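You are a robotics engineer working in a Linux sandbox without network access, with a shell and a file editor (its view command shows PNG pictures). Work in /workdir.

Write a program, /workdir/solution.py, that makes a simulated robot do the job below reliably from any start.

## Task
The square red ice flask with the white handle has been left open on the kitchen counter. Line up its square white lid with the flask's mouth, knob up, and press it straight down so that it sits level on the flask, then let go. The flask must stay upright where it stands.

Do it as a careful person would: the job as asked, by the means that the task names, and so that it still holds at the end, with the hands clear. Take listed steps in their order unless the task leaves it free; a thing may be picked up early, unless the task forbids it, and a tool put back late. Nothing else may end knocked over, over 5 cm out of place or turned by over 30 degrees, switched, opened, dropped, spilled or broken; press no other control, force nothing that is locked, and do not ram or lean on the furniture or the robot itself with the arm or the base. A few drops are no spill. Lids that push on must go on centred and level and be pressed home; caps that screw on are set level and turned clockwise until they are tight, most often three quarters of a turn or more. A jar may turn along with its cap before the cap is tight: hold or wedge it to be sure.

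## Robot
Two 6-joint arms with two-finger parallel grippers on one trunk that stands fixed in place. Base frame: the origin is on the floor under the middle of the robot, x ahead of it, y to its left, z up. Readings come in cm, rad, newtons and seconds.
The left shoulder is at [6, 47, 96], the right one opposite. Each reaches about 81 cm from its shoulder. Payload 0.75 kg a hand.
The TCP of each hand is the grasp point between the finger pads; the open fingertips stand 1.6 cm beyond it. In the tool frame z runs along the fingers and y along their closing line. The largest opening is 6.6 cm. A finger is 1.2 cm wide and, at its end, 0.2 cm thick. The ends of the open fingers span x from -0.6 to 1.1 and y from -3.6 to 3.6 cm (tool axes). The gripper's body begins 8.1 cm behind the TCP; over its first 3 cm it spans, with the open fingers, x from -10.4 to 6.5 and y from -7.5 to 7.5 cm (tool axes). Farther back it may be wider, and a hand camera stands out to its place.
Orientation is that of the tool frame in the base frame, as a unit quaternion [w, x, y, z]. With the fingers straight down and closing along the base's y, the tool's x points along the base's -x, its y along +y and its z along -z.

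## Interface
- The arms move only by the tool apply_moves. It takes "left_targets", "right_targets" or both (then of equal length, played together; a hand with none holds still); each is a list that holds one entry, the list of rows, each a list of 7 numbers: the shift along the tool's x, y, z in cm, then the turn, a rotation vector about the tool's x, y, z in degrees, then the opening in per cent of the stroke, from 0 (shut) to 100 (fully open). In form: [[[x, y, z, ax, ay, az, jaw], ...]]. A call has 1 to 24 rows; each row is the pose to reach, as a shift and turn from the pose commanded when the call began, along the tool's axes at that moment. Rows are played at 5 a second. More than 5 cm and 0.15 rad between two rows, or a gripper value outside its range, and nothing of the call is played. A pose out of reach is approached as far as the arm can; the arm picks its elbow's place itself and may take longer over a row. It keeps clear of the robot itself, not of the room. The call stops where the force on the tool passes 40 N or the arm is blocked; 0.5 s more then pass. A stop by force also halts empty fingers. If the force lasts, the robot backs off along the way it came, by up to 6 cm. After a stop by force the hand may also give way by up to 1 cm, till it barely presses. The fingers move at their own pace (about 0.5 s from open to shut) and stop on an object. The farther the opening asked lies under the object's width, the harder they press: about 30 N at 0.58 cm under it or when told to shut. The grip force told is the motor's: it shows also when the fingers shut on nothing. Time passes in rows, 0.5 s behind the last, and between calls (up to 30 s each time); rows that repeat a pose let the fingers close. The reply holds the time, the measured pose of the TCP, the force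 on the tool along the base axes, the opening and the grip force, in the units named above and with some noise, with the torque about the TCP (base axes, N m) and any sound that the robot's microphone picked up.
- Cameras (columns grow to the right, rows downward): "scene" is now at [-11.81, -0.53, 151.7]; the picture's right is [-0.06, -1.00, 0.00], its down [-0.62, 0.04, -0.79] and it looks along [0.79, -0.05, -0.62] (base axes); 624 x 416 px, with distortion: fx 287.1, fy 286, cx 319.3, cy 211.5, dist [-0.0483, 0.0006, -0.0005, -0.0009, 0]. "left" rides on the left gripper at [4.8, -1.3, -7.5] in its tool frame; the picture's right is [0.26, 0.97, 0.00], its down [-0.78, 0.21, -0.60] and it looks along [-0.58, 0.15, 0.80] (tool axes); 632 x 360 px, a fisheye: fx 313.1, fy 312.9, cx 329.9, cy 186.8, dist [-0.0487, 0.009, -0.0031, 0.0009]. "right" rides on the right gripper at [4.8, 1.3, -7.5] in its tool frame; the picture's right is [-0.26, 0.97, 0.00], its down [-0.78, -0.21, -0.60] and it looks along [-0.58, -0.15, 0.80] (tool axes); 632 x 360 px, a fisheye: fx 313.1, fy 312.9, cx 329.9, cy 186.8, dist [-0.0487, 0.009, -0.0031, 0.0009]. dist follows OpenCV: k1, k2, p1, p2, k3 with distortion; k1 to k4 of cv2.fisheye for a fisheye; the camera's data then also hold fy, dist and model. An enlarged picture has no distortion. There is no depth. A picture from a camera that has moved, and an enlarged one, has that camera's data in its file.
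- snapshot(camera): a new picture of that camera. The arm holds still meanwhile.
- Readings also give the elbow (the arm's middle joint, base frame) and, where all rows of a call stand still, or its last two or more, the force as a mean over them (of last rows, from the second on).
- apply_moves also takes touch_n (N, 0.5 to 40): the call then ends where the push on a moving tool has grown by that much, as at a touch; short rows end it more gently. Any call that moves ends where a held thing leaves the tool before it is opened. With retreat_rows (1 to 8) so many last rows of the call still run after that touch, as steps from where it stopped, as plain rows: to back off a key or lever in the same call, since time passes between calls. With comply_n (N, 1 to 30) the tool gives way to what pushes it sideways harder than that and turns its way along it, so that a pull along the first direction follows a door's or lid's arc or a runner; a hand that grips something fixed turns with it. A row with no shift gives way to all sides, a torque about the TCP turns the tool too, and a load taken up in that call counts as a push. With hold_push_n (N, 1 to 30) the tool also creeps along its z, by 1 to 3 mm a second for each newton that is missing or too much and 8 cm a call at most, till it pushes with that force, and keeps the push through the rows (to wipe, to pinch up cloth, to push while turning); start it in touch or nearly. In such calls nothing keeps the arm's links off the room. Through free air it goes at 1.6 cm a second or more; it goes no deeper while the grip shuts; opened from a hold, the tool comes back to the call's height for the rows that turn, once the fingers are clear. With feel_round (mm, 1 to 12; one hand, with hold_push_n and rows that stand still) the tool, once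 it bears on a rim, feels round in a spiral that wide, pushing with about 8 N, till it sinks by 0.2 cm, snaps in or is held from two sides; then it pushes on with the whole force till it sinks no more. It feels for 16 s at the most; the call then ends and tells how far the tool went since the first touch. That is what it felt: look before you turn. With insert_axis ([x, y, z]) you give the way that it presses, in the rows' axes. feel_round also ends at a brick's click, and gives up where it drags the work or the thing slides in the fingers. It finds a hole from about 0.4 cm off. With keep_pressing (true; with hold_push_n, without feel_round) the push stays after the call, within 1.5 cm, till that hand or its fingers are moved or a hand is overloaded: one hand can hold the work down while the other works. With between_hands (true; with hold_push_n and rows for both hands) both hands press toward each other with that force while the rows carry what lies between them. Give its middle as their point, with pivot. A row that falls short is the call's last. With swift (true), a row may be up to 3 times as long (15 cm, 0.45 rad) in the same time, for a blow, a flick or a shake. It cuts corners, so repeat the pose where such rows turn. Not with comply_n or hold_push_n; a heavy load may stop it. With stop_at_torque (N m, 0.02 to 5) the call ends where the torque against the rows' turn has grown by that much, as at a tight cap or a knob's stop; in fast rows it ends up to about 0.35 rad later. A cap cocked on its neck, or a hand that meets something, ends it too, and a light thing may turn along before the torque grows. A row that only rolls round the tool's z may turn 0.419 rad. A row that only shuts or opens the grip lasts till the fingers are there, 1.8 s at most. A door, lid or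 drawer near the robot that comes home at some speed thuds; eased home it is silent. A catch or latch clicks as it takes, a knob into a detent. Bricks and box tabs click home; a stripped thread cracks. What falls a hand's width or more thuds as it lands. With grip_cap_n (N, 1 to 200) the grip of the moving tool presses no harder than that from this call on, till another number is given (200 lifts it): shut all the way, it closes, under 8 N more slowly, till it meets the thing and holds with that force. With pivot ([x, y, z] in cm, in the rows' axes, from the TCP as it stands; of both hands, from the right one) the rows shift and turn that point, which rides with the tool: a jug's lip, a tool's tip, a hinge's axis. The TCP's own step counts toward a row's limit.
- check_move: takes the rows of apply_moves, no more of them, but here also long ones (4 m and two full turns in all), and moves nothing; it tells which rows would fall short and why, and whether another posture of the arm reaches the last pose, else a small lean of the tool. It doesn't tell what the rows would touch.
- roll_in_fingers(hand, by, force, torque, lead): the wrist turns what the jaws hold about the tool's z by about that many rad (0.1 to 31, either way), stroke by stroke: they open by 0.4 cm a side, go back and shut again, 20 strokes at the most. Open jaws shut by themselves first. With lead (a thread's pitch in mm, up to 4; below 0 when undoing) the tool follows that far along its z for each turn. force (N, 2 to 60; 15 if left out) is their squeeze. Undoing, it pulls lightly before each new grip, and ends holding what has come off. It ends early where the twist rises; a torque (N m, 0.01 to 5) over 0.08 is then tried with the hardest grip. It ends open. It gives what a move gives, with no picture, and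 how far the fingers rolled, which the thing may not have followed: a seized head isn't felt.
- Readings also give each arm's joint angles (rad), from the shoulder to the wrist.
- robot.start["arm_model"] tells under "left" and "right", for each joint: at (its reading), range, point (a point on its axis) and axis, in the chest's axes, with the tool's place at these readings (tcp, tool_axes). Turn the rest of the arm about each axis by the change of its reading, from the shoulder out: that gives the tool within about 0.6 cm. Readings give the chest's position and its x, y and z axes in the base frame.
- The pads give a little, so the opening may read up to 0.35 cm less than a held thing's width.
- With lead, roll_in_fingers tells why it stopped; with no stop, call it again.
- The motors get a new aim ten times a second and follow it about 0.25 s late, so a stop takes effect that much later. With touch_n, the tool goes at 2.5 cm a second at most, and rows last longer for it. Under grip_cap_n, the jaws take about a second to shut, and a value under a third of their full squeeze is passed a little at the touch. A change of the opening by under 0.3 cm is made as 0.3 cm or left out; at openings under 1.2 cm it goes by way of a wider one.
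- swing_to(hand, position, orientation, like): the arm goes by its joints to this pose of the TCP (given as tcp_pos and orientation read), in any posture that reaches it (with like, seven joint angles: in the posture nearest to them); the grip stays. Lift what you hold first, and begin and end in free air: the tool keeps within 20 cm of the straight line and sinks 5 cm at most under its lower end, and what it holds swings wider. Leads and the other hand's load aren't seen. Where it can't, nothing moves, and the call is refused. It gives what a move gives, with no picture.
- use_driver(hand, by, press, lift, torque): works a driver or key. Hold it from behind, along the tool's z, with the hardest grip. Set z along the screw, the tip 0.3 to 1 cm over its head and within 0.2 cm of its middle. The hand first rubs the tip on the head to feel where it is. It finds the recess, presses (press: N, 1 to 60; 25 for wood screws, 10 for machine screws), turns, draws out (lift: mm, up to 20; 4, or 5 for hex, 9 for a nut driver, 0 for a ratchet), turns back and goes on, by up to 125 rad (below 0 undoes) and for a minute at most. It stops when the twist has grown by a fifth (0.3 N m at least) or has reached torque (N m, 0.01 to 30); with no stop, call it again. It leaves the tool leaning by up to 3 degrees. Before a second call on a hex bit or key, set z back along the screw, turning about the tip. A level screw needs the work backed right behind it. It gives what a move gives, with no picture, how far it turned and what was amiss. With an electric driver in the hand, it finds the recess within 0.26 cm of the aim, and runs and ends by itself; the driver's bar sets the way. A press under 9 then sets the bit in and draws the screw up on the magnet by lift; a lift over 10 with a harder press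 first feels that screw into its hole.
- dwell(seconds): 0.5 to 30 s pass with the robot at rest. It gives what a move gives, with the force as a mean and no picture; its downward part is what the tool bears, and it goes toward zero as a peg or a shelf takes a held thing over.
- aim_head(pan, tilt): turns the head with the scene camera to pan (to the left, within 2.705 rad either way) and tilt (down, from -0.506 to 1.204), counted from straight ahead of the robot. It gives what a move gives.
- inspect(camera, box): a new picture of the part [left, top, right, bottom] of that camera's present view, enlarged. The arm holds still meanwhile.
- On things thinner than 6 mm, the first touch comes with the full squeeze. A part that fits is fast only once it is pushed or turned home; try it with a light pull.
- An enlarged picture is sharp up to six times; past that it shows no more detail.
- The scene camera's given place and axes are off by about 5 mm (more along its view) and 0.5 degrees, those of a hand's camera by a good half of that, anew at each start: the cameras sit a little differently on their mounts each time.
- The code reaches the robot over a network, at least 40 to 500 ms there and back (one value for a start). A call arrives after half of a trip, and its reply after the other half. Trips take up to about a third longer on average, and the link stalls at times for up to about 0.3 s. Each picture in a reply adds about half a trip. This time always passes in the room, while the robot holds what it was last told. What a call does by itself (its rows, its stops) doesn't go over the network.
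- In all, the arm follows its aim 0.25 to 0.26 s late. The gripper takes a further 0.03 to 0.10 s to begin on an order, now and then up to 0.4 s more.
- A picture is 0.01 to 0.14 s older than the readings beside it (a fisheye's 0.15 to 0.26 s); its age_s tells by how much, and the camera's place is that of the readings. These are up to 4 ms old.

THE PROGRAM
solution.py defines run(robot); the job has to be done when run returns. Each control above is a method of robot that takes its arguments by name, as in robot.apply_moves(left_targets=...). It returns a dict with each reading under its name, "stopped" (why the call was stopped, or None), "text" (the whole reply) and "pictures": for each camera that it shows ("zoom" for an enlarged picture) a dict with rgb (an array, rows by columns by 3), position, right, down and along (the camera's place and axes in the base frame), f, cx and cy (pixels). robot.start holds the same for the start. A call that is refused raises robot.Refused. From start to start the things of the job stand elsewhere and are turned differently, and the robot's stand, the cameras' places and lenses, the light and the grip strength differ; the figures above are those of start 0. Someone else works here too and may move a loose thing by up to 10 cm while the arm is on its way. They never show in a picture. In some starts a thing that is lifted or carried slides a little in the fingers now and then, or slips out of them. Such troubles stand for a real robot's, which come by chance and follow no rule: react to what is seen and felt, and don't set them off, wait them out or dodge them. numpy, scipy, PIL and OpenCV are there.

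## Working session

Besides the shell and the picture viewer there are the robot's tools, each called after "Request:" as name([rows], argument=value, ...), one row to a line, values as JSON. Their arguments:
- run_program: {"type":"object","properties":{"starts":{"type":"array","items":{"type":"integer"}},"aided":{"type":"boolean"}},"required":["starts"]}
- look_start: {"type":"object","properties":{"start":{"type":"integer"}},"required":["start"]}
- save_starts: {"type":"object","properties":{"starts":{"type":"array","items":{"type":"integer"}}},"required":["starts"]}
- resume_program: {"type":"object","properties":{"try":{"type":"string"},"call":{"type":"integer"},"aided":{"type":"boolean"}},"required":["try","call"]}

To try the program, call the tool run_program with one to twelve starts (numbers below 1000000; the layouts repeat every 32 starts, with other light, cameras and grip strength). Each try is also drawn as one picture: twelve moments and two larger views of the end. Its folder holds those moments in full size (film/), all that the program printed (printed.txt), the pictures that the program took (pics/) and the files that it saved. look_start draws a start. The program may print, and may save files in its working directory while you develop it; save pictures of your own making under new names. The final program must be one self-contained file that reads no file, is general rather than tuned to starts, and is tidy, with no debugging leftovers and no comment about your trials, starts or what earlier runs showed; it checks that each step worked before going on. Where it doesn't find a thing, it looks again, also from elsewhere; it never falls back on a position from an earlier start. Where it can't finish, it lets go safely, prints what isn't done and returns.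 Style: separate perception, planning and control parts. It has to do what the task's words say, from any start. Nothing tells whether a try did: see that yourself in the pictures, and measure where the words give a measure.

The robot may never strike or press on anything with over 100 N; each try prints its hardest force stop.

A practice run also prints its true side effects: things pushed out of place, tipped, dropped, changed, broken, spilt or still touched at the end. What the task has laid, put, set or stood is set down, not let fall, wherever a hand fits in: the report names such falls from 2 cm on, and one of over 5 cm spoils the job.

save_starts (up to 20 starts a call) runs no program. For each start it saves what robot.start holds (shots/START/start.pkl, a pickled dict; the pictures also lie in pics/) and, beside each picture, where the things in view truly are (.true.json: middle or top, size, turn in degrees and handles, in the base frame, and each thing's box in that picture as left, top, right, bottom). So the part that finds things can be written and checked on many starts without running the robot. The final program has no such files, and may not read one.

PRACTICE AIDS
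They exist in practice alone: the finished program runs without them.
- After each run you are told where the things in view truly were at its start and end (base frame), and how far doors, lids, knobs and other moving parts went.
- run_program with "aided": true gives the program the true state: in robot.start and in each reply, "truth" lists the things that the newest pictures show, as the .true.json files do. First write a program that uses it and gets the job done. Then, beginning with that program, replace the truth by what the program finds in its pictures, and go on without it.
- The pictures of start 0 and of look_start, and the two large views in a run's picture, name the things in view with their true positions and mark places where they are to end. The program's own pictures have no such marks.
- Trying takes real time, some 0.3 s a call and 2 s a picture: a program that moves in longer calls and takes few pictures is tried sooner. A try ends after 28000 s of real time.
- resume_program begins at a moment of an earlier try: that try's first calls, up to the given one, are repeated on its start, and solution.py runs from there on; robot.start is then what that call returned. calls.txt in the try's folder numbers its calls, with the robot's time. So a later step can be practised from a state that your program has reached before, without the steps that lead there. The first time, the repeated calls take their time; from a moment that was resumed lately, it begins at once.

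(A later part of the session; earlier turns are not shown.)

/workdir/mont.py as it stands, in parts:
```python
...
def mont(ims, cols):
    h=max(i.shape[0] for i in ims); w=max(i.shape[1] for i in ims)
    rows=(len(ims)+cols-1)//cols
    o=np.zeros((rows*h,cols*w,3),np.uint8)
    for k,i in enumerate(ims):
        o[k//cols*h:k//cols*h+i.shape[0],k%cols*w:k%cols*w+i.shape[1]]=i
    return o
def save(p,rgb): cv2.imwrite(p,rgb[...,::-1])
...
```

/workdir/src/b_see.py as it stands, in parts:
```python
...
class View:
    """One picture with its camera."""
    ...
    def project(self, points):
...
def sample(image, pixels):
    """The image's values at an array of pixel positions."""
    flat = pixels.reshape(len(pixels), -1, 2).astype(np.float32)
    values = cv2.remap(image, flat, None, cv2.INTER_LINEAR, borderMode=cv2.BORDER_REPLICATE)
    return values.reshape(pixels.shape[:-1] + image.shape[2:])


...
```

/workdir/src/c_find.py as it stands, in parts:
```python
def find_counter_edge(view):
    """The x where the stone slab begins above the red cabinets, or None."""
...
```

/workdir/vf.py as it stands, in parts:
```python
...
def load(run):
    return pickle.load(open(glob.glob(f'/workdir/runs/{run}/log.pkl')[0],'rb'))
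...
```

```bash
cd /workdir && cat src/e_arm.py src/f_job.py && cat harness.py
```

```text
# ======================================================================================
# Control: one arm
# ======================================================================================

OPEN, SHUT = 100.0, 0.0
FAST, SLOW = 2.0, 0.6                               # cm a row

# Waist, shoulder and elbow stay this far beyond their command while they turn up or down.
LAG_RISING = np.array([-0.002, 0.006, 0.0])
LAG_FALLING = np.array([0.002, 0.043, 0.014])
STANDSTILL = np.array([0.0008, 0.0015, 0.004])      # a smaller step doesn't count as a turn
JOINT_STIFFNESS = np.array([21500.0, 21500.0, 30000.0])     # N cm / rad
WRIST_STIFFNESS = 30000.0

REST_POSTURE = [-0.1, -0.45, 0.0, 1.9, 0.05, 1.15, -0.1]


class Setback(Exception):
    """A step went wrong in a way that a fresh look and a new attempt can mend."""


class Arm:
    """Moves one hand, making up for the play in its joints and for the errors of its readings.

    Poses given to it and `tool` are as the head camera sees them; `reading` and `command` are
    as the motors count.
    """

    def __init__(self, robot, hand):
        self.robot, self.hand = robot, hand
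        self.model = Kinematics(robot.start, hand)
        self.offset, self.twist = np.zeros(3), np.eye(3)
        self.jaw = OPEN
        self.read(robot.start)
        self.command = self.reading

    def read(self, reply):
        w, x, y, z = reply[f"{self.hand}_orientation"]
        self.reading = Pose(np.array(reply[f"{self.hand}_tcp_pos"], float), Rotation.from_quat([x, y, z, w]).as_matrix())
        self.gap = reply[f"{self.hand}_finger_gap"]
        self.push = reply[f"{self.hand}_wrist_force"][2]

    @property
    def tool(self):
        return Pose(self.reading.p - self.offset, self.reading.R @ self.twist.T)

    def calibrate(self, tool):
        """Take note that the tool has been seen at this pose."""
        self.offset, self.twist = self.reading.p - tool.p, tool.R.T @ self.reading.R

    def play(self, commands):
        """Run through these commands. False if the robot stopped the arm on the way."""
        poses = []
        for last, command in zip([self.command] + commands, commands):
            count = int(max(last.distance(command) / 3.5, last.angle(command) / 0.12)) + 1
            poses += [last.toward(command, (k + 1) / count) for k in range(count)]
        for first in range(0, len(poses), 24):
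            steps = [self.command.inverse() @ pose for pose in poses[first:first + 24]]
            rows = [[*step.p.tolist(), *np.degrees(to_rotvec(step.R)).tolist(), self.jaw] for step in steps]
            reply = self.robot.apply_moves(**{f"{self.hand}_targets": [rows]})
            self.read(reply)
            self.command = self.reading if reply["stopped"] else self.command @ steps[-1]
            if reply["stopped"]:
                return False
        return True

    def command_for(self, angles, lag, R):
        """The command under which the main joints, with this lag, stand at these angles and the tool at R."""
        model = self.model
        return model.pose(angles - lag, model.forearm_axes(angles - lag) @ model.forearm_axes(angles).T @ R)

    def commands_to(self, goal, pace):
        """Commands that lead the reading straight to the goal. A joint takes up its play before it turns back."""
        model, last = self.model, self.reading
        angles = model.main_angles(last.p, last.R)
        lag = angles - model.main_angles(self.command.p, self.command.R)
        trim = self.command_for(angles, lag, last.R).R.T @ self.command.R
        count = int(max(last.distance(goal), 25.0 * last.angle(goal)) / pace) + 1
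        commands, turned_at = [], angles
        for k in range(count):
            pose = model.within_reach(self.reading.toward(goal, (k + 1) / count))
            ahead = model.main_angles(pose.p, pose.R)
            rising, falling = ahead > turned_at + STANDSTILL, ahead < turned_at - STANDSTILL
            new_lag = np.where(rising, np.minimum(lag, LAG_RISING), np.where(falling, np.maximum(lag, LAG_FALLING), lag))
            if np.abs(new_lag - lag).max() > 0.015:
                commands.append(self.command_for(angles, new_lag, last.R @ trim))
            commands.append(self.command_for(ahead, new_lag, pose.R @ trim))
            turned_at = np.where(rising | falling, ahead, turned_at)
            last, angles, lag = pose, ahead, new_lag
        return commands

    def move(self, target, pace=FAST):
        """Go straight to the target. Near full stretch the joints' friction alone can stop a call."""
        goal = Pose(target.p + self.offset, target.R @ self.twist)
        holding = self.jaw == SHUT
        for _ in range(5):
            arrived = self.play(self.commands_to(goal, pace))
            if holding and not self.holds_knob():
                raise Setback("the lid has slipped out of the fingers")
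            if arrived:
                return
        raise Setback(f"the {self.hand} arm is blocked")

    def settle(self, target, tolerance):
        """Go to a near target and trim what is left over."""
        for _ in range(4):
            self.move(target, SLOW)
            if np.all(np.abs(self.tool.p - target.p) < tolerance * np.array([1, 1, 2])):
                return

    def bear(self, force):
        """Push straight down with about this force. Each joint is wound up by its share, so nothing slides."""
        model, tool = self.model, self.reading
        angles = model.main_angles(tool.p, tool.R)
        out = turn_about(2, angles[0])[:, 0]
        levers = np.array([0.0, (tool.p - model.shoulder) @ out, (tool.p - model.elbow(angles)) @ out])
        lag = LAG_RISING * [0, 1, 1] - force * levers / JOINT_STIFFNESS
        droop = to_matrix(force * model.tool * np.cross(UP, tool.R[:, 2]) / WRIST_STIFFNESS)
        command = self.command_for(angles, lag, droop @ tool.R)
        return self.play([self.command.toward(command, share) for share in (0.25, 0.5, 0.75, 1.0, 1.0, 1.0)])

    def touch_down(self):
        """Sink gently till what the hand holds rests on something."""
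        for _ in range(6):
            height = self.reading.p[2]
            self.bear(4.0)
            if height - self.reading.p[2] < 0.25:
                return
        raise Setback("the lid finds nothing to rest on")

    def grip(self, jaw):
        self.jaw = jaw
        self.play([self.command] * 4)

    def holds_knob(self):
        return abs(self.gap - KNOB_WIDTH) < 0.5

    def let_go(self):
        """Take the load off, then open."""
        self.bear(-4.0)
        self.grip(OPEN)

    def rest_pose(self):
        place = np.array([38.0, 1.05 * self.model.shoulder[1], 112.0])
        return Pose(place, turn_about(1, QUARTER + np.radians(60)))

    def swing_to_rest(self):
        """Go by the joints to a pose out of the head camera's way, with the wrist the right way round."""
        rest = self.rest_pose()
        x, y, z, w = Rotation.from_matrix(rest.R).as_quat().tolist()
        try:
            reply = self.robot.swing_to(hand=self.hand, position=rest.p.tolist(), orientation=[w, x, y, z], like=REST_POSTURE)
        except self.robot.Refused:
            self.move(rest)
        else:
            self.read(reply)
            self.command = self.reading if reply["stopped"] else rest


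# ======================================================================================
# Control: the job
# ======================================================================================

HEAD_AIMS = [(0.0, 0.70), (0.4, 0.8), (-0.4, 0.8)]
ROUNDS = 10
PRESS_FORCE = 26.0

# Tolerances: sideways, turn, tilt.
ROUGHLY = (0.8, np.radians(6), np.radians(4))
LINED_UP = (0.15, np.radians(1.5), np.radians(2.5))
SEATED = (0.35, np.radians(3), np.radians(2.5))


class Unfinished(Exception):
    """The job can't be done."""


class FlaskMoved(Setback):
    """The flask no longer stands where it was seen."""


def is_within(lid, goal, tolerance):
    return np.all(np.array(misfit(lid, goal)) < tolerance)


class Eyes:
    """Takes pictures and finds the things in them."""

    def __init__(self, robot):
        self.robot = robot
        self.wide = {}
        self.aim = None
        self.level = None       # a flask's height and tilt as the head camera sees them

    def turn_head(self, aim):
        if aim != self.aim:
            self.robot.aim_head(pan=aim[0], tilt=aim[1])
            self.aim = aim

    def picture(self, camera="scene"):
        self.wide[camera] = View(self.robot.snapshot(camera=camera)["pictures"][camera])
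        return self.wide[camera]

    def close_up(self, centre, half, camera="scene"):
        """An enlarged picture of what lies within `half` of the centre. The camera hasn't moved since its last picture."""
        wide = self.wide[camera]
        size = np.array([wide.width, wide.height])
        span = np.minimum(wide.focal[0] * half / np.linalg.norm(centre - wide.position) * size / wide.height, size / 2)
        middle = np.clip(wide.project(centre), span, size - span)
        box = np.round(np.r_[middle - span, middle + span]).astype(int).tolist()
        return View(self.robot.inspect(camera=camera, box=box)["pictures"]["zoom"])

    def flask_close_up(self, place):
        return self.close_up(place + 11.0 * UP, 15.5)

    def find_flask(self, wide, edge, cover_parts=()):
        """The flask, and the lid if that lies on it. None for what isn't found."""
        for place in guess_flasks(wide, edge):
            view = self.flask_close_up(place)
            hidden = cover(view, cover_parts, ORIGIN, 6)
            if self.level:
                priors, spread = any_way_round(Pose(np.r_[place[:2], self.level.p[2]], self.level.R)), SLIDING
            else:
                priors, spread = any_way_round(Pose.upright(place, 0.0)), STANDING
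            rim = priors[0].p[2] + FLASK_HEIGHT
            lid = None
            for guess in [] if cover_parts else guess_lids(wide, edge, rim):
                if lid is None and np.linalg.norm((guess - place)[:2]) < 9.0:
                    fit = fit_lid(view, any_way_round(Pose.upright(guess, 0.0)), RESTING_ANYWHERE)
                    if fit.support > SURE:
                        lid, hidden = fit.pose, cover(view, LID_SHAPE, fit.pose, 4)
            fit = fit_flask(view, priors, spread, hidden)
            if fit.support > SURE:
                self.level = self.level or fit.pose
                return fit.pose, lid
        return None, None

    def find_lid(self, wide, edge, camera="scene"):
        """The lid on the counter, or None."""
        for place in guess_lids(wide, edge, COUNTER_TOP):
            view = self.close_up(place + 2.0 * UP, 10.0, camera)
            fit = fit_lid(view, any_way_round(Pose.upright(place, 0.0)), STANDING)
            if fit.support > 0.75:
                return fit.pose
        return None


class Job:
    def __init__(self, robot):
        self.arms = {hand: Arm(robot, hand) for hand in ("left", "right")}
        self.models = {hand: arm.model for hand, arm in self.arms.items()}
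        self.eyes = Eyes(robot)
        self.world = None
        self.in_hand = None     # the held lid's pose in the tool's axes

    def close_flask(self):
        for arm in self.arms.values():
            arm.swing_to_rest()
        pressed = False
        for _ in range(ROUNDS):
            self.survey()
            if pressed and self.is_closed():
                return
            carry = plan_carry(self.models, self.world)
            if carry is None:
                raise Unfinished("neither arm can bring the lid to the flask")
            arm, pressed = self.arms[carry.hand], False
            try:
                self.take(arm, carry)
                pressed = self.deliver(arm, carry)
            except Setback as setback:
                print(f"Trying again: {setback}.")
            self.withdraw(arm)
        raise Unfinished("the lid doesn't sit squarely on the flask")

    def is_closed(self):
        lid, seat = self.world.lid, self.world.seat
        return is_within(lid, seat, SEATED) and abs(lid.p[2] - seat.p[2]) < 1.0

    def survey(self):
        """Find the counter's edge, the flask and the lid, with both hands out of the way."""
        for aim in HEAD_AIMS:
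            self.eyes.turn_head(aim)
            wide = self.eyes.picture()
            edge = self.world.edge if self.world else find_counter_edge(wide)
            if edge is None:
                continue
            flask, lid = self.eyes.find_flask(wide, edge)
            lid = lid or self.eyes.find_lid(wide, edge)
            if flask and lid:
                self.world = World(edge, flask, lid)
                return
        raise Unfinished("the flask or its lid is nowhere to be seen")

    def take(self, arm, carry):
        """Go in to the knob, guided by the hand's camera, and grip it."""
        lid = self.world.lid
        high, far, near, there = (Pose(*tool_at(*s)) for s in way_in(arm.model, lid.p, carry.heading, carry.pitch))
        arm.move(high)
        arm.move(far)
        self.sight_lid(arm, 3.0)
        arm.move(near, SLOW)
        self.sight_lid(arm, 1.0)
        arm.settle(near, 0.4)
        arm.move(there.shifted(0.4 * UP), SLOW)
        arm.touch_down()
        arm.calibrate(arm.tool.shifted((there.p[2] - arm.tool.p[2]) * UP))
        self.in_hand = arm.tool.inverse() @ lid
        arm.bear(-2.0)
        arm.grip(SHUT)
        if not arm.holds_knob():
            raise Setback("the fingers have missed the knob")

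    def sight_lid(self, arm, tolerance):
        """Learn from the hand's camera where the tool is, relative to the lying lid."""
        lid = self.world.lid
        expected = arm.reading @ arm.tool.inverse() @ lid
        fit = fit_lid(self.eyes.picture(arm.hand), [expected], FROM_THE_HAND, arm.reading.p)
        if fit.support < SURE or fit.pose.distance(expected) > tolerance:
            raise Setback("the lid isn't where it was")
        arm.calibrate(lid @ fit.pose.inverse() @ arm.reading)

    def deliver(self, arm, carry):
        """Carry the lid to its goal and set it down. True if it has been pressed onto the flask."""
        way = way_over(arm.model, self.world, self.world.lid.p, carry.goal.p, carry.heading, carry.pitch, carry.turn, LIFT)
        lifted, middle, over, _ = (Pose(*tool_at(*station)) for station in way)
        arm.move(lifted, 1.0)
        arm.move(middle, 1.5)
        arm.move(over, 1.5)
        goal = carry.goal
        for _ in range(4):
            self.line_up(arm, goal, LINED_UP if carry.closes else ROUGHLY)
            arm.move(self.tool_for(goal.shifted(0.2 * UP)), SLOW)
            arm.touch_down()
            if not carry.closes:
                return False
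            if is_within(self.sight_held_lid(arm, goal.p[2]), goal, (0.2, np.radians(2), np.radians(3))):
                break
            arm.move(arm.tool.shifted(1.2 * UP), SLOW)
        else:
            arm.touch_down()
        return self.press(arm)

    def tool_for(self, lid):
        return lid @ self.in_hand.inverse()

    def line_up(self, arm, goal, tolerance):
        """Bring the held lid right over its goal, a finger's width above it."""
        for look in range(5):
            lid = self.sight_held_lid(arm)
            if is_within(lid, goal, tolerance) and (look or tolerance is ROUGHLY):
                return
            arm.settle(self.tool_for(goal.shifted(1.3 * UP)), 0.1)

    def sight_held_lid(self, arm, height=None):
        """Learn from the head camera where the held lid is. `height` is that of what it rests on."""
        lid = arm.tool @ self.in_hand
        if height is not None:
            lid = lid.shifted((height - lid.p[2]) * UP)
        view = self.eyes.close_up(lid.p, 10.0)
        hidden = arm_mask(view, arm.model.shape(arm.tool))
        fit = fit_lid(view, [lid], HELD if height is None else RESTING, arm.tool.p, hidden)
        if fit.support > SURE:
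            lid = fit.pose
            arm.calibrate(self.tool_for(lid))
        return lid

    def press(self, arm):
        for force in (12.0, PRESS_FORCE):
            arm.bear(force)
        return arm.push > 0.7 * PRESS_FORCE

    def withdraw(self, arm):
        """Let go, back away from the knob and return to rest."""
        if arm.jaw == SHUT:
            arm.let_go()
        place, heading, pitch = station_of(arm.tool)
        for station in way_in(arm.model, place, heading, pitch)[2::-1]:
            arm.move(Pose(*tool_at(*station)))
        arm.move(arm.rest_pose())


def run(robot):
    job = Job(robot)
    try:
        job.close_flask()
        print("The lid is pressed onto the flask.")
    except (Unfinished, Setback, robot.Refused) as trouble:
        print(f"The flask is not closed: {trouble}.")


# ---------------- development harness (not part of the final program) ----------------
import pickle, traceback
np.set_printoptions(precision=2,suppress=True,linewidth=200)
_f=open('dbg.txt','w'); _log=[]; _S={'truth':None,'t':0,'n':0}
def dbg(*a): _f.write(' '.join(str(x) for x in a)+'\n'); _f.flush()
def _tp(name):
    for t in _S['truth'] or []:
        if t['name']==name:
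            yaw=np.radians(t['yaw']); c=np.array(t['centre'],float); c[2]=(t['foot_top_z'][0]+t['foot_top_z'][1])/2-(7.5 if name=='ice flask' else 2.25)
            if name=='ice flask': c+=turn_about(2,yaw)@[0,-0.4,0]
            return c,t['yaw'],t['tilt']
class _Proxy:
    def __init__(s,r): s._r=r; s.start=r.start; s.Refused=r.Refused
    def __getattr__(s,n):
        def call(**kw):
            try: r=getattr(s._r,n)(**kw)
            except s.Refused as e: dbg('REFUSED',n,e); raise
            _S['n']+=1; _S['t']=r.get('t',_S['t'])
            if r.get('pictures'):
                _S['truth']=r.get('truth'); _S['pic']=len(_log)
                if r.get('truth'): dbg('      truth',_tp('ice flask lid'),_tp('ice flask'))
            _log.append((n,kw,r))
            ex=[l for l in r['text'].split('\n') if not l.startswith(('left_','right_','chest','head','t:','taken','stops so')) and 'joints allow' not in l and 'of its own' not in l]
            if r['stopped'] or ex: dbg('  !! call',_S['n'],n,str(r['stopped'])[:330],[e[:200] for e in ex if not e.startswith('stopped')])
            _S['last']=r if 't' in r else _S.get('last')
            return r
        return call
def _wrap(owner,name,post):
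    f=getattr(owner,name) if owner else globals()[name]
    def g(*a,**k):
        try: r=f(*a,**k)
        except Exception as e: dbg('  raised in',name,repr(e)); raise
        post(r,*a,**k); return r
    if owner: setattr(owner,name,g)
    else: globals()[name]=g
def _ps(p): return '%s yaw %.1f tilt %.1f'%(p.p,np.degrees(p.yaw),np.degrees(p.tilt))
def _arm(a): return '#%d t%.0f %s p%s wr %.1f F%s gap %.2f'%(_S['n'],_S['t'],a.hand[0],a.tool.p,np.linalg.norm(a.model.wrist(a.reading.p,a.reading.R)),_S['last'][a.hand+'_wrist_force'],a.gap)
_fits=[]
def _fit(kind):
    def post(r,view,priors,spread,*a,**k):
        dbg('    fit',kind,'pic',_S['pic'],'sup %.2f'%r.support,_ps(r.pose),'d',r.pose.p-priors[0].p)
        hid=k.get('hidden',a[-1] if a and getattr(a[-1],'ndim',0)==2 else None)
        _fits.append(dict(kind=kind,pic=_S['pic'],support=r.support,pose=(r.pose.p,r.pose.R),prior=(priors[0].p,priors[0].R),spread=spread,hidden=None if hid is None else np.packbits(hid)))
    return post
_wrap(None,'fit_lid',_fit('lid')); _wrap(None,'fit_flask',_fit('flask'))
_wrap(Arm,'move',lambda r,a,t,*x,**k: dbg('  move',_arm(a),'miss',a.tool.p-t.p,np.degrees(to_rotvec(a.tool.R@t.R.T)).round(1)))
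_wrap(Arm,'bear',lambda r,a,f: dbg('  bear',f,_arm(a),r))
_wrap(Arm,'grip',lambda r,a,j: dbg('  grip',j,_arm(a)))
_wrap(Arm,'calibrate',lambda r,a,t: dbg('    calib',a.offset,np.degrees(to_rotvec(a.twist)).round(1)))
_wrap(Job,'survey',lambda r,j: dbg('SURVEY edge %.1f'%j.world.edge,'flask',_ps(j.world.flask),'lid',_ps(j.world.lid),'misfit',np.array(misfit(j.world.lid,j.world.seat))*[1,57.3,57.3]))
_wrap(None,'plan_carry',lambda c,*a,**k: dbg('PLAN',c and '%s head %.0f pitch %.0f turn %.0f goal %s closes %s cost %.1f'%(c.hand,np.degrees(c.heading),np.degrees(c.pitch),np.degrees(c.turn),_ps(c.goal),c.closes,c.cost)))
def _peek(r,a,*x,**k):
    if _S['truth'] and PEEK and 103<a.tool.p[2]<106.5: a.robot.snapshot(camera='scene')
def _hand(r,a,j):
    if _S['truth'] and PEEK and j==SHUT: a.robot.snapshot(camera=a.hand); dbg('   handpic',_S['pic'])
PEEK=True
_wrap(Arm,'bear',_peek); _wrap(Arm,'grip',_peek); _wrap(Arm,'grip',_hand)
_print=print
def print(*a): dbg('PRINT',*a); _print(*a)
_run=run
def run(robot):
    try: _run(_Proxy(robot))
    except Exception: dbg(traceback.format_exc()); raise
    finally: dbg('END t',_S['t'],'calls',_S['n']); pickle.dump((_log,_fits),open('log.pkl','wb'))
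```

```bash
cd /workdir && cut -c1-190 runs/012_start9/dbg.txt | head -120; cat dev.py vf.py tplan.py
```

```text
      truth (array([66.4, 18.7, 85. ]), -25.0, 0) (array([ 63.52, -11.24,  85.  ]), 53.0, 0)
      truth (array([66.4, 18.7, 85. ]), -25.0, 0) (array([ 63.52, -11.24,  85.  ]), 53.0, 0)
    fit flask pic 4 sup 0.98 [ 63.62 -11.32  85.88] yaw 53.3 tilt 0.4 d [ 1.24 -0.55  0.88]
      truth (array([66.4, 18.7, 85. ]), -25.0, 0) (array([ 63.52, -11.24,  85.  ]), 53.0, 0)
    fit lid pic 5 sup 0.99 [66.49 18.64 85.94] yaw -24.7 tilt 0.3 d [-0.91 -0.36  0.94]
SURVEY edge 55.9 flask [ 63.62 -11.32  85.88] yaw 53.3 tilt 0.4 lid [66.49 18.64 85.94] yaw -24.7 tilt 0.3 misfit [30.16 11.96  0.32]
PLAN left head -11 pitch 40 turn 12 goal [58.9   8.   85.88] yaw -12.3 tilt 0.0 closes False cost 0.0
  move #7 t13 l p[ 53.62  21.39 106.81] wr 47.8 F[-12.7, 9.9, -3.8] gap 6.60 miss [0.09 0.2  0.2 ] [ 0.3 -0.4  0.5]
  move #8 t15 l p[59.36 20.04 95.55] wr 48.2 F[-14.1, 9.5, 0.4] gap 6.60 miss [-0.06  0.01 -0.  ] [-0.2 -0.  -0.3]
      truth (array([66.4, 18.7, 85. ]), -25.0, 0) (array([ 63.52, -11.24,  85.  ]), 53.0, 0)
    fit lid pic 8 sup 0.99 [66.54 19.49 84.65] yaw -26.9 tilt 2.9 d [ 0.05  0.85 -1.29]
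    calib [ 0.27  0.62 -1.12] [-0.2  1.6  3.2]
  move #10 t18 l p[64.3  19.05 91.72] wr 50.9 F[-16.3, 9.4, 3.5] gap 6.60 miss [-0.01 -0.02 -0.01] [-0.2 -0.1  0.3]
      truth (array([66.4, 18.7, 85. ]), -25.0, 0) (array([ 63.52, -11.24,  85.  ]), 53.0, 0)
    fit lid pic 10 sup 0.82 [66.68 19.6  84.8 ] yaw -26.2 tilt 2.9 d [0.04 0.13 0.04]
    calib [ 0.3   0.75 -1.09] [-0.4  1.6  2.8]
  move #12 t20 l p[64.43 19.03 91.73] wr 50.9 F[-17.0, 8.8, 2.1] gap 6.60 miss [ 0.12 -0.04 -0.  ] [-0.  -0.2 -0.2]
  move #13 t22 l p[66.29 18.63 90.08] wr 52.5 F[-18.3, 10.3, 3.1] gap 6.60 miss [ 0.02 -0.05  0.15] [-0.  -0.2 -0.2]
  bear 4.0 #14 t24 l p[66.36 18.72 90.03] wr 52.5 F[4.0, -1.7, 10.1] gap 6.60 True
    calib [ 0.3   0.75 -0.59] [-0.4  1.6  2.8]
  bear -2.0 #15 t25 l p[66.37 18.69 89.53] wr 52.5 F[-2.8, 0.9, 3.2] gap 6.60 True
  grip 0.0 #16 t27 l p[66.43 18.78 89.55] wr 52.5 F[-3.9, 3.1, 1.8] gap 2.65
      truth (array([66.4, 18.9, 85. ]), -25.0, 0) (array([ 63.52, -11.24,  85.  ]), 53.0, 0)
   handpic 16
  move #18 t29 l p[66.15 18.57 91.56] wr 52.9 F[-1.0, 1.7, -10.0] gap 2.65 miss [-0.12 -0.11 -0.97] [ 0.3  0.6 -0.4]
  move #19 t31 l p[62.36 13.32 92.38] wr 53.3 F[-18.1, 15.3, -0.4] gap 2.65 miss [-0.11 -0.02 -0.12] [-0.2  0.4  0.2]
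  move #20 t33 l p[58.73  7.84 92.46] wr 55.2 F[-13.0, 14.8, 0.5] gap 2.63 miss [ 0.06 -0.15 -0.02] [ 0.2 -0.  -0.3]
      truth (array([58.8 ,  8.  , 87.65]), -9.0, 1) (array([ 63.52, -11.24,  85.  ]), 53.0, 0)
    fit lid pic 20 sup 1.00 [58.59  7.81 88.76] yaw -8.6 tilt 0.8 d [-0.27  0.03 -0.11]
    calib [ 0.61  0.7  -0.48] [2.1 2.1 5.6]
  move #22 t35 l p[58.75  8.11 89.79] wr 54.5 F[2.5, -4.9, 6.2] gap 2.63 miss [-0.02  0.05  0.11] [-0.1  0.   0.7]
  bear 4.0 #23 t37 l p[58.77  8.13 89.72] wr 54.4 F[8.4, -10.4, 12.0] gap 2.63 True
  bear -4.0 #24 t39 l p[58.75  8.12 89.74] wr 54.4 F[-3.1, 2.0, 2.2] gap 2.63 True
  grip 100.0 #25 t41 l p[58.75  8.12 89.73] wr 54.4 F[-1.9, 1.8, 1.0] gap 6.60
  move #26 t42 l p[56.83  8.15 91.41] wr 53.3 F[18.7, -17.7, -5.3] gap 6.60 miss [ 0.08  0.08 -0.52] [ 0.2  0.2 -0.1]
  move #27 t44 l p[51.85  7.84 95.88] wr 52.2 F[15.9, -17.1, -2.0] gap 6.60 miss [ 0.08 -0.1   0.13] [ 0.1 -0.4  0.2]
  move #28 t46 l p[ 45.7    7.88 107.1 ] wr 52.8 F[0.4, 0.9, -8.3] gap 6.60 miss [-0.07  0.09  0.49] [-0.7  0.   0.2]
  move #29 t52 l p[ 37.94  49.43 112.18] wr 40.5 F[-9.4, -1.9, -10.7] gap 6.60 miss [-0.06  0.07  0.18] [ 0.5 -1.  -0.2]
      truth (array([59.1,  8.2, 85. ]), -12.0, 0) (array([ 63.52, -11.24,  85.  ]), 53.0, 0)
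      truth (array([59.1,  8.2, 85. ]), -12.0, 0) (array([ 63.52, -11.24,  85.  ]), 53.0, 0)
    fit flask pic 30 sup 0.98 [ 63.61 -11.32  85.89] yaw 53.3 tilt 0.4 d [ 1.24 -0.55  0.  ]
      truth (array([59.1,  8.2, 85. ]), -12.0, 0) (array([ 63.52, -11.24,  85.  ]), 53.0, 0)
    fit lid pic 31 sup 1.00 [59.1   8.09 85.9 ] yaw -12.0 tilt 0.3 d [-0.3   0.09  0.9 ]
SURVEY edge 55.9 flask [ 63.61 -11.32  85.89] yaw 53.3 tilt 0.4 lid [59.1   8.09 85.9 ] yaw -12.0 tilt 0.3 misfit [19.97 24.67  0.3 ]
PLAN right head 32 pitch 25 turn -25 goal [ 63.53 -11.38 100.89] yaw -36.7 tilt 0.0 closes True cost 7.6
  move #34 t61 r p[ 47.92   1.06 106.68] wr 56.0 F[-13.9, -20.8, -8.8] gap 6.60 miss [ 0.01 -0.01  0.07] [ 0.6 -0.3 -0.3]
  move #35 t63 r p[52.64  4.06 94.65] wr 56.0 F[-16.5, -19.8, 0.0] gap 6.60 miss [-0.33 -0.19 -0.84] [-1.6  0.9  0.2]
      truth (array([59.1,  8.2, 85. ]), -12.0, 0) (array([ 63.52, -11.24,  85.  ]), 53.0, 0)
    fit lid pic 35 sup 0.99 [59.25  8.2  85.35] yaw -12.8 tilt 2.1 d [ 0.15  0.12 -0.55]
    calib [ 0.33 -0.03 -0.48] [-0.8  0.5  2.1]
  move #37 t67 r p[57.4   6.78 91.56] wr 57.3 F[-12.4, -16.5, 7.2] gap 6.60 miss [ 0.22 -0.1  -0.07] [ 0.4 -0.  -0.4]
      truth (array([59.1,  8.2, 85. ]), -12.0, 0) (array([ 63.52, -11.24,  85.  ]), 53.0, 0)
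    fit lid pic 37 sup 0.66 [59.32  7.94 85.4 ] yaw -13.2 tilt 4.2 d [ 0.03 -0.27 -0.02]
    calib [-0.   -0.46 -0.61] [ 0.1 -3.5  2.1]
  move #39 t69 r p[57.21  6.92 90.82] wr 56.2 F[13.9, 16.7, -11.9] gap 6.60 miss [ 0.04  0.04 -0.81] [-0.4  0.   0.4]
  move #40 t71 r p[57.13  6.94 91.74] wr 56.1 F[13.5, 16.2, -12.2] gap 6.60 miss [-0.04  0.06  0.11] [ 0.3 -0.1  0.3]
  move #41 t72 r p[58.8   7.84 89.44] wr 58.0 F[-11.3, -17.1, 9.1] gap 6.60 miss [-0.07 -0.11 -0.39] [-0.4  0.2 -0.1]
  bear 4.0 #42 t74 r p[58.78  7.88 89.36] wr 58.0 F[-2.5, -2.8, 9.0] gap 6.60 True
    calib [-0.   -0.46 -0.68] [ 0.1 -3.5  2.1]
  bear -2.0 #43 t76 r p[58.77  7.87 89.47] wr 58.0 F[-8.6, -15.8, 8.4] gap 6.60 True
  grip 0.0 #44 t78 r p[58.77  7.89 89.48] wr 58.0 F[-6.5, -8.4, 6.9] gap 2.64
      truth (array([59.1,  8.1, 85. ]), -12.0, 0) (array([ 63.52, -11.24,  85.  ]), 53.0, 0)
   handpic 44
  move #46 t80 r p[58.79  7.96 91.08] wr 58.2 F[2.4, 2.1, -9.0] gap 2.64 miss [-0.08  0.01 -1.35] [-0.7  0.6 -0. ]
  move #47 t83 r p[ 58.9    7.12 107.56] wr 57.4 F[1.0, 1.1, -7.8] gap 2.63 miss [-0.15  0.09  0.25] [0.5 0.1 0.2]
  move #48 t87 r p[ 63.32 -11.51 107.81] wr 53.9 F[16.5, 13.7, -3.3] gap 2.63 miss [ 0.06 -0.1   0.4 ] [ 0.1 -0.5  0. ]
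      truth (array([ 63.9, -11.6, 103. ]), -38.0, 1) (array([ 63.52, -11.24,  85.  ]), 53.0, 0)
    fit lid pic 48 sup 0.85 [ 63.64 -11.8  104.09] yaw -38.2 tilt 1.0 d [-0.12 -0.35 -0.2 ]
    calib [ 0.1  -0.13 -0.48] [-1.5 -3.9  1.5]
  move #50 t89 r p[ 63.2  -11.59 105.23] wr 53.5 F[-7.0, -4.3, 0.6] gap 2.63 miss [ 0.03 -0.15 -0.49] [-0.6  0.8 -0.5]
  move #51 t90 r p[ 63.35 -11.44 105.35] wr 53.5 F[15.8, 14.7, -1.2] gap 2.63 miss [ 0.18 -0.   -0.37] [-0.2 -0.   0.1]
  move #52 t91 r p[ 63.17 -11.36 105.21] wr 53.3 F[20.9, 16.5, -1.9] gap 2.63 miss [-0.    0.08 -0.51] [0.1 0.2 0.2]
  move #53 t92 r p[ 63.08 -11.46 105.67] wr 53.4 F[-0.2, -1.1, -9.7] gap 2.63 miss [-0.09 -0.02 -0.05] [-0.3  0.2  0.1]
      truth (array([ 63.7, -11.2, 101.1]), -36.0, 1) (array([ 63.52, -11.24,  85.  ]), 53.0, 0)
    fit lid pic 53 sup 0.90 [ 63.68 -11.35 102.  ] yaw -36.3 tilt 0.2 d [ 0.26  0.08 -0.13]
    calib [-0.16 -0.19 -0.34] [-1.2 -3.8  1.4]
  move #55 t94 r p[ 63.2  -11.44 105.83] wr 53.4 F[20.0, 15.4, -2.2] gap 2.63 miss [ 0.02 -0.    0.12] [0.3 0.2 0.2]
      truth (array([ 63.6, -11.3, 101.3]), -36.0, 0) (array([ 63.52, -11.24,  85.  ]), 53.0, 0)
    fit lid pic 55 sup 0.93 [ 63.58 -11.42 102.18] yaw -36.3 tilt 0.2 d [ 0.04 -0.06 -0.12]
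    calib [-0.18 -0.14 -0.22] [-1.1 -3.7  1.6]
  move #57 t96 r p[ 63.2  -11.55 104.67] wr 53.1 F[3.5, 1.6, 5.5] gap 2.63 miss [ 0.03 -0.11  0.06] [-0.  -0.3 -0.4]
  bear 4.0 #58 t98 r p[ 63.19 -11.51 104.41] wr 53.0 F[5.1, 4.1, 7.9] gap 2.63 True
      truth (array([ 63.5, -11.2, 100. ]), -37.0, 0) (array([ 63.52, -11.24,  85.  ]), 53.0, 0)
  bear 4.0 #60 t100 r p[ 63.19 -11.52 104.41] wr 53.0 F[8.0, 8.7, 10.8] gap 2.63 True
      truth (array([ 63.5, -11.2, 100. ]), -37.0, 0) (array([ 63.52, -11.24,  85.  ]), 53.0, 0)
      truth (array([ 63.5, -11.2, 100. ]), -37.0, 0) (array([ 63.52, -11.24,  85.  ]), 53.0, 0)
    fit lid pic 61 sup 0.89 [ 63.6  -11.4  100.88] yaw -36.9 tilt 0.4 d [ 0.02  0.06 -0.  ]
    calib [-0.21 -0.2  -0.22] [-1.  -3.7  1.6]
  bear 12.0 #63 t103 r p[ 63.23 -11.46 104.38] wr 52.9 F[8.5, 7.8, 19.2] gap 2.63 True
      truth (array([ 63.5, -11.2, 100. ]), -37.0, 0) (array([ 63.52, -11.24,  85.  ]), 53.0, 0)
  bear 26.0 #65 t105 r p[ 63.25 -11.43 104.29] wr 52.9 F[12.6, 10.7, 33.7] gap 2.63 True
      truth (array([ 63.5, -11.2, 100. ]), -37.0, 0) (array([ 63.52, -11.24,  85.  ]), 53.0, 0)
  bear -4.0 #67 t107 r p[ 63.19 -11.43 104.37] wr 52.8 F[1.5, 0.3, 3.2] gap 2.63 True
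      truth (array([ 63.5, -11.2, 100. ]), -37.0, 0) (array([ 63.42, -11.24,  85.  ]), 53.0, 0)
  grip 100.0 #69 t110 r p[ 63.18 -11.43 104.35] wr 52.8 F[1.3, 0.2, 2.0] gap 6.60
      truth (array([ 63.5, -11.2, 100. ]), -37.0, 0) (array([ 63.52, -11.24,  85.  ]), 53.0, 0)
  move #71 t111 r p[ 61.34 -11.51 106.41] wr 52.0 F[16.8, 14.2, -1.7] gap 6.60 miss [ 0.15  0.16 -0.14] [0.  0.1 0.6]
  move #72 t113 r p[ 56.14 -12.31 110.68] wr 54.3 F[-0.9, -1.5, -8.7] gap 6.60 miss [-0.14 -0.04  0.26] [ 0.  -0.1 -0.2]
  move #73 t115 r p[ 50.42 -12.88 112.61] wr 52.3 F[14.4, 14.7, 5.1] gap 6.60 miss [0.09 0.11 0.17] [ 0.2 -0.2 -0.1]
  move #74 t120 r p[ 37.41 -49.33 112.54] wr 38.3 F[11.8, -1.0, 6.2] gap 6.60 miss [-0.59  0.01  0.54] [-0.3 -1.3 -0.1]
      truth (array([ 63.5, -11.2, 100. ]), -37.0, 0) (array([ 63.52, -11.24,  85.  ]), 53.0, 0)
      truth (array([ 63.5, -11.2, 100. ]), -37.0, 0) (array([ 63.52, -11.24,  85.  ]), 53.0, 0)
    fit lid pic 75 sup 0.89 [ 63.59 -11.39 100.89] yaw 53.0 tilt 0.3 d [1.19 0.61 0.01]
    fit flask pic 75 sup 0.97 [ 63.61 -11.32  85.88] yaw 53.3 tilt 0.4 d [ 1.22 -0.57 -0.  ]
SURVEY edge 55.9 flask [ 63.61 -11.32  85.88] yaw 53.3 tilt 0.4 lid [ 63.59 -11.39 100.89] yaw 53.0 tilt 0.3 misfit [0.07 0.32 0.33]
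PRINT The lid is pressed onto the flask.
END t 119.5 calls 76
import glob, pickle, json, sys, time
exec(''.join(open(f).read() for f in sorted(glob.glob('/workdir/src/*.py'))))
from mont import mont, save
np.set_printoptions(precision=2,suppress=True,linewidth=200)
def tpose(t):
    yaw=np.radians(t['yaw']); c=np.array(t['centre'],float); c[2]=t['foot_top_z'][0] if t['tilt']==0 else c[2]-2.25
    if t['name']=='ice flask': c+=turn_about(2,yaw)@[0,-0.4,0]
    return Pose.upright(c,yaw)
def tget(r,name):
    for t in r['truth']:
        if t['name']==name: return tpose(t)
def draw(view,items,k=1):
    im=cv2.resize(view.rgb.astype(np.uint8),None,fx=k,fy=k,interpolation=cv2.INTER_CUBIC)
    for shape,pose,col in items:
        _,px,n=outline(view,shape,pose)
        for p in px: cv2.circle(im,tuple(np.round((p+.5)*k-.5).astype(int).tolist()),1,col,-1)
    return im
def pic(r): return View(list(r['pictures'].values())[0])
# vf.py cols run:pic run:pic ...  -> view/a.png with fits drawn
from dev import *
def load(run):
    return pickle.load(open(glob.glob(f'/workdir/runs/{run}/log.pkl')[0],'rb'))
def drawfit(run,k):
    log,fits=load(run); v=pic(log[k][2]); im=v.rgb.astype(np.uint8).copy(); txt=f'{run}:{k}'
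    for f in fits:
        if f['pic']!=k: continue
        sh=LID_SHAPE if f['kind']=='lid' else FLASK_SHAPE; txt+=' %.2f'%f['support']
        hid=None if f['hidden'] is None else np.unpackbits(f['hidden'])[:v.height*v.width].reshape(v.height,v.width)
        if hid is not None and f['kind']=='lid':
            cv2.drawContours(im,cv2.findContours(hid,cv2.RETR_LIST,cv2.CHAIN_APPROX_NONE)[0],-1,(0,255,0),1)
        for pose,col in ((Pose(*f['prior']),(0,0,255)),(Pose(*f['pose']),(255,0,0) if f['kind']=='lid' else (255,255,0))):
            if col==(0,0,255) and f['kind']!='lid': continue
            for p in outline(v,sh,pose,hid)[1]: cv2.circle(im,tuple(np.round(p).astype(int).tolist()),1,col,-1)
    cv2.putText(im,txt,(5,im.shape[0]-8),0,0.6,(255,255,0),2); return im
if __name__=='__main__':
    save('view/a.png',mont([drawfit(a.split(':')[0],int(a.split(':')[1])) for a in sys.argv[2:]],int(sys.argv[1])))
from dev import *
def info(arms,w,c):
    arm=arms[c.hand]; way=way_in(arm,w.lid.p,c.heading,c.pitch)+way_over(arm,w,w.lid.p,c.goal.p,c.heading,c.pitch,c.turn,LIFT)
    return '%s %s h%.0f(%.0f) p%.0f tip%.0f t%.0f c%.1f wr %s'%(c.hand[0],'CLOSE' if c.closes else ((c.goal.p[:2]-[w.edge,0]).round(1) if c.goal.p[2]<90 else 'RIM%.1f'%c.goal.distance(w.seat)),np.degrees(c.heading),np.degrees(c.heading-heading_to(arm,w.lid.p)),np.degrees(c.pitch),np.degrees(c.pitch-way[5][2]),np.degrees(c.turn),c.cost,np.array([np.linalg.norm(arm.wrist(*tool_at(*p))) for p in way]).round(1))
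def plans(arms,w):
    out=[]
    for k in range(3):
        c=plan_carry(arms,w)
        if c is None: out.append('NONE'); break
        out.append(info(arms,w,c))
        if c.closes: break
        w=World(w.edge,w.flask,c.goal)
    return ' | '.join(out if len(out)==1 else [out[0] if 'RIM' in out[0] else out[0].split(' wr')[0]]+out[1:])
def one(s):
    d=pickle.load(open(f'shots/{s}/start.pkl','rb')); t=json.load(open(f'shots/{s}/pics/000_scene.true.json'))['things']
    arms={h:Kinematics(d,h) for h in ('left','right')}; e=find_counter_edge(View(d['pictures']['scene']))
    w=World(e,tpose(t[1]),tpose(t[0])); t0=time.time(); o=plans(arms,w)
    return '%d e%.1f %.1fs %s'%(s,e,time.time()-t0,o)
if __name__=='__main__':
    from multiprocessing import Pool
    print('\n'.join(Pool(2).map(one,range(32))))
```

View /workdir/start0/pics/000_scene.png

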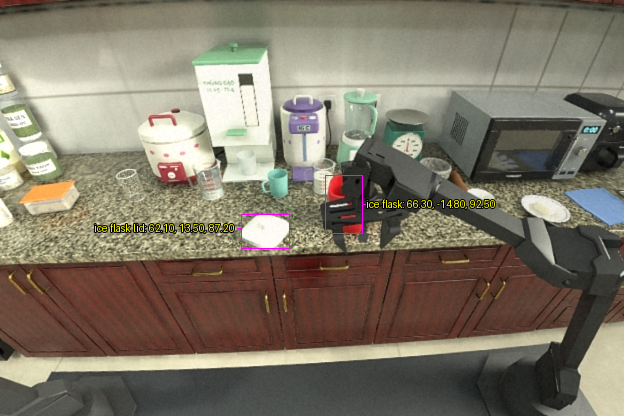

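```bash
cd /workdir && ls; ls runs; ls view; grep -l "under" e*.py 2>/dev/null; for d in runs/00*; do echo $d $(ls $d/pics | wc -l); done
```

```text
__pycache__
base.py
build.sh
cal.py
cal2.py
dev.py
e1.py
e2.py
e3.py
e4.py
e5.py
e6.py
harness.py
mont.py
pics
runs
sh.py
shots
solution.py
src
start0
t1.py
tplan.py
vf.py
view
003_start0
004_start6
005_start6
006_start7
007_start6
008_start6
009_start0
009_start1
009_start10
009_start13
009_start7
009_start8
010_start1
010_start12
010_start22
010_start3
010_start4
010_start5
011_start1
011_start6
012_start0
012_start11
012_start20
012_start3
012_start8
012_start9
a.png
b.png
m0.png
m1.png
e1.py
e2.py
runs/003_start0 16
runs/004_start6 24
runs/005_start6 30
runs/006_start7 6
runs/007_start6 48
runs/008_start6 42
runs/009_start0 6
runs/009_start1 6
runs/009_start10 6
runs/009_start13 6
runs/009_start7 6
runs/009_start8 6
```

```bash
cd /workdir && cat e2.py | head -60; cat mont.py; ls runs/005_start6/pics runs/004_start6/pics | grep png
```

```text
def run(robot):
    b=Bot(robot)
    try: main(b)
    finally: b.dump()
def main(b):
    b.swing('left',[26,65,113],toolR(0,90))
    b.up(b.r.aim_head(pan=0,tilt=0.68))
    b.swing('right',[26,-65,113],toolR(0,90)); b.snap('scene')
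    lid=np.array(b.truth('ice flask lid')['centre']); fl=np.array(b.truth('ice flask')['centre'])
    b.zoom('scene',lid,11,'lid'); b.zoom('scene',fl,11,'flask')
    h='left'; R=toolR(-20,25); u=np.array([np.cos(np.radians(-20)),np.sin(np.radians(-20)),0])
    b.swing(h,SH[h]+u*60+[0,0,14],R)
    for D in (66,70,72,73,74,75,75.5,76,74,72,70,60):
        b.go(h,SH[h]+u*D+[0,0,14],R,step=1)
    b.swing('left',[26,65,113],toolR(0,90))
    h='right'; k=np.array([lid[0],lid[1],88.7]); R=toolR(azim(h,k),30)
    r=b.swing(h,[40,-18,110],R)
    b.go(h,k+[0,0,12]-6*R[:,2],R); b.go(h,k+[0,0,4],R,it=1)
    b.snap('right','at')
    b.go(h,k,R,it=2,step=1); b.zoom('scene',lid,11,'at'); b.snap('right','at'); b.show()
    r=b.rel(h,[0,0,0],jaw=0,hold=3); print(r['right_finger_gap'],r['right_finger_force']); b.zoom('scene',lid,11,'shut'); b.snap('right','shut');b.show()
    b.rel(h,[0,0,5],step=1); b.zoom('scene',lid+[0,0,5],11,'lift'); b.show(); print(b.pose(h))
    b.go(h,k+[0,0,18],R); b.zoom('scene',lid+[0,0,18],11,'lift'); b.show(); print(b.pose(h))
    b.swing('left',[42,16,97],toolR(-45,15)); b.snap('left','under'); b.zoom('left',lid+[0,0,18],10,'under')
import pickle, numpy as np, cv2, sys
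def mont(ims, cols):
    h=max(i.shape[0] for i in ims); w=max(i.shape[1] for i in ims)
    rows=(len(ims)+cols-1)//cols
    o=np.zeros((rows*h,cols*w,3),np.uint8)
    for k,i in enumerate(ims):
        o[k//cols*h:k//cols*h+i.shape[0],k%cols*w:k%cols*w+i.shape[1]]=i
    return o
def save(p,rgb): cv2.imwrite(p,rgb[...,::-1])
def project(c,P):
    d=np.asarray(P,float)-c['position']
    x=d@c['right'];y=d@c['down'];z=d@c['along']
    fy=c.get('fy',c['f']); m=c.get('model')
    if m=='fisheye':
        r=np.hypot(x,y)+1e-9; th=np.arctan2(r,z); k=c['dist']
        td=th*(1+k[0]*th**2+k[1]*th**4+k[2]*th**6+k[3]*th**8); a=x/r*td;b=y/r*td
    else:
        a=x/z;b=y/z
        if 'dist' in c:
            k1,k2,p1,p2,k3=c['dist']; r2=a*a+b*b; g=1+k1*r2+k2*r2**2+k3*r2**3
            a,b=a*g+2*p1*a*b+p2*(r2+2*a*a), b*g+p1*(r2+2*b*b)+2*p2*a*b
    return np.stack([c['cx']+c['f']*a,c['cy']+fy*b],-1)
def rect(c,cen,yaw,z,half=9,res=50):
    g=np.arange(-half*res,half*res)/res; X,Y=np.meshgrid(g,-g); cs,sn=np.cos(np.radians(yaw)),np.sin(np.radians(yaw))
    P=np.stack([cen[0]+cs*X-sn*Y,cen[1]+sn*X+cs*Y,np.full_like(X,z)],-1); uv=project(c,P).astype(np.float32)
    return cv2.remap(c['rgb'],uv[...,0],uv[...,1],cv2.INTER_CUBIC)
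000_left.png
000_right.png
000_scene.png
005_scene.png
006_zoom.png
008_zoom.png
011_scene.png
012_zoom.png
013_zoom.png
022_zoom.png
028_zoom.png
029_right.png
000_left.png
000_right.png
000_scene.png
005_scene.png
006_zoom.png
007_zoom.png
031_right.png
035_zoom.png
036_right.png
038_zoom.png
040_right.png
042_zoom.png
045_zoom.png
047_left.png
049_zoom.png
```

```bash
cd /workdir && python3 -c "
from mont import *
ims=[cv2.imread('runs/005_start6/pics/'+n)[...,::-1] for n in ('047_left.png','049_zoom.png','008_zoom.png' if 0 else '007_zoom.png','045_zoom.png')]
save('view/a.png',mont(ims,2))"; ls runs/005_start6/pics runs/004_start6/pics >/dev/null
```

```text
(no output)
```

View /workdir/view/a.png

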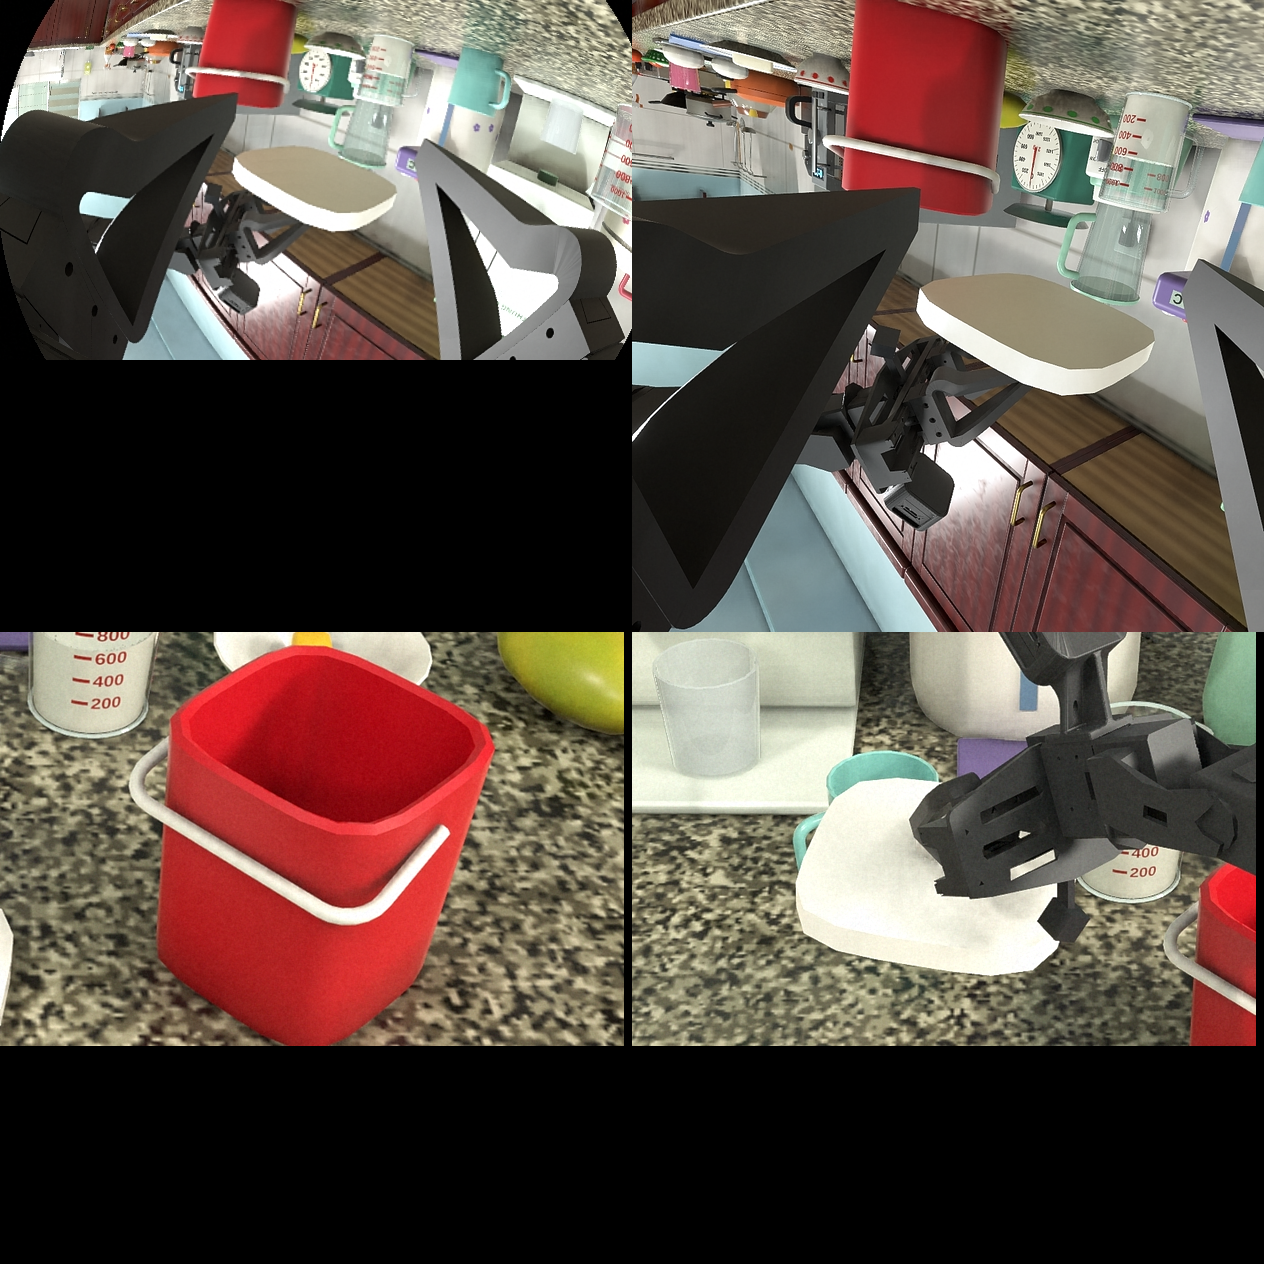

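```bash
cd /workdir && cat > tclut.py <<'E'
from dev import *
ims=[]
for s in range(0,32,2):
    d=pickle.load(open(f'shots/{s}/start.pkl','rb')); v=View(d['pictures']['scene']); e=find_counter_edge(v)
    X,Y=np.meshgrid(np.arange(e+35,e-3,-0.3),np.arange(55,-55,-0.3),indexing='ij')
    im=np.ascontiguousarray(sample(v.rgb,v.project(np.stack([X,Y,np.full_like(X,85)],-1))).astype(np.uint8))
    for x in (0,10,20): im[int((35-x)/0.3),::6]=(255,255,0)
    for y in (-40,-20,0,20,40): im[::6,int((55-y)/0.3)]=(255,255,0)
    cv2.putText(im,'%d e%.0f'%(s,e),(2,14),0,0.5,(255,255,255),2); ims.append(im[:126,:366])
save('view/a.png',mont(ims,3))
E
python3 tclut.py
```

```text
(no output)
```

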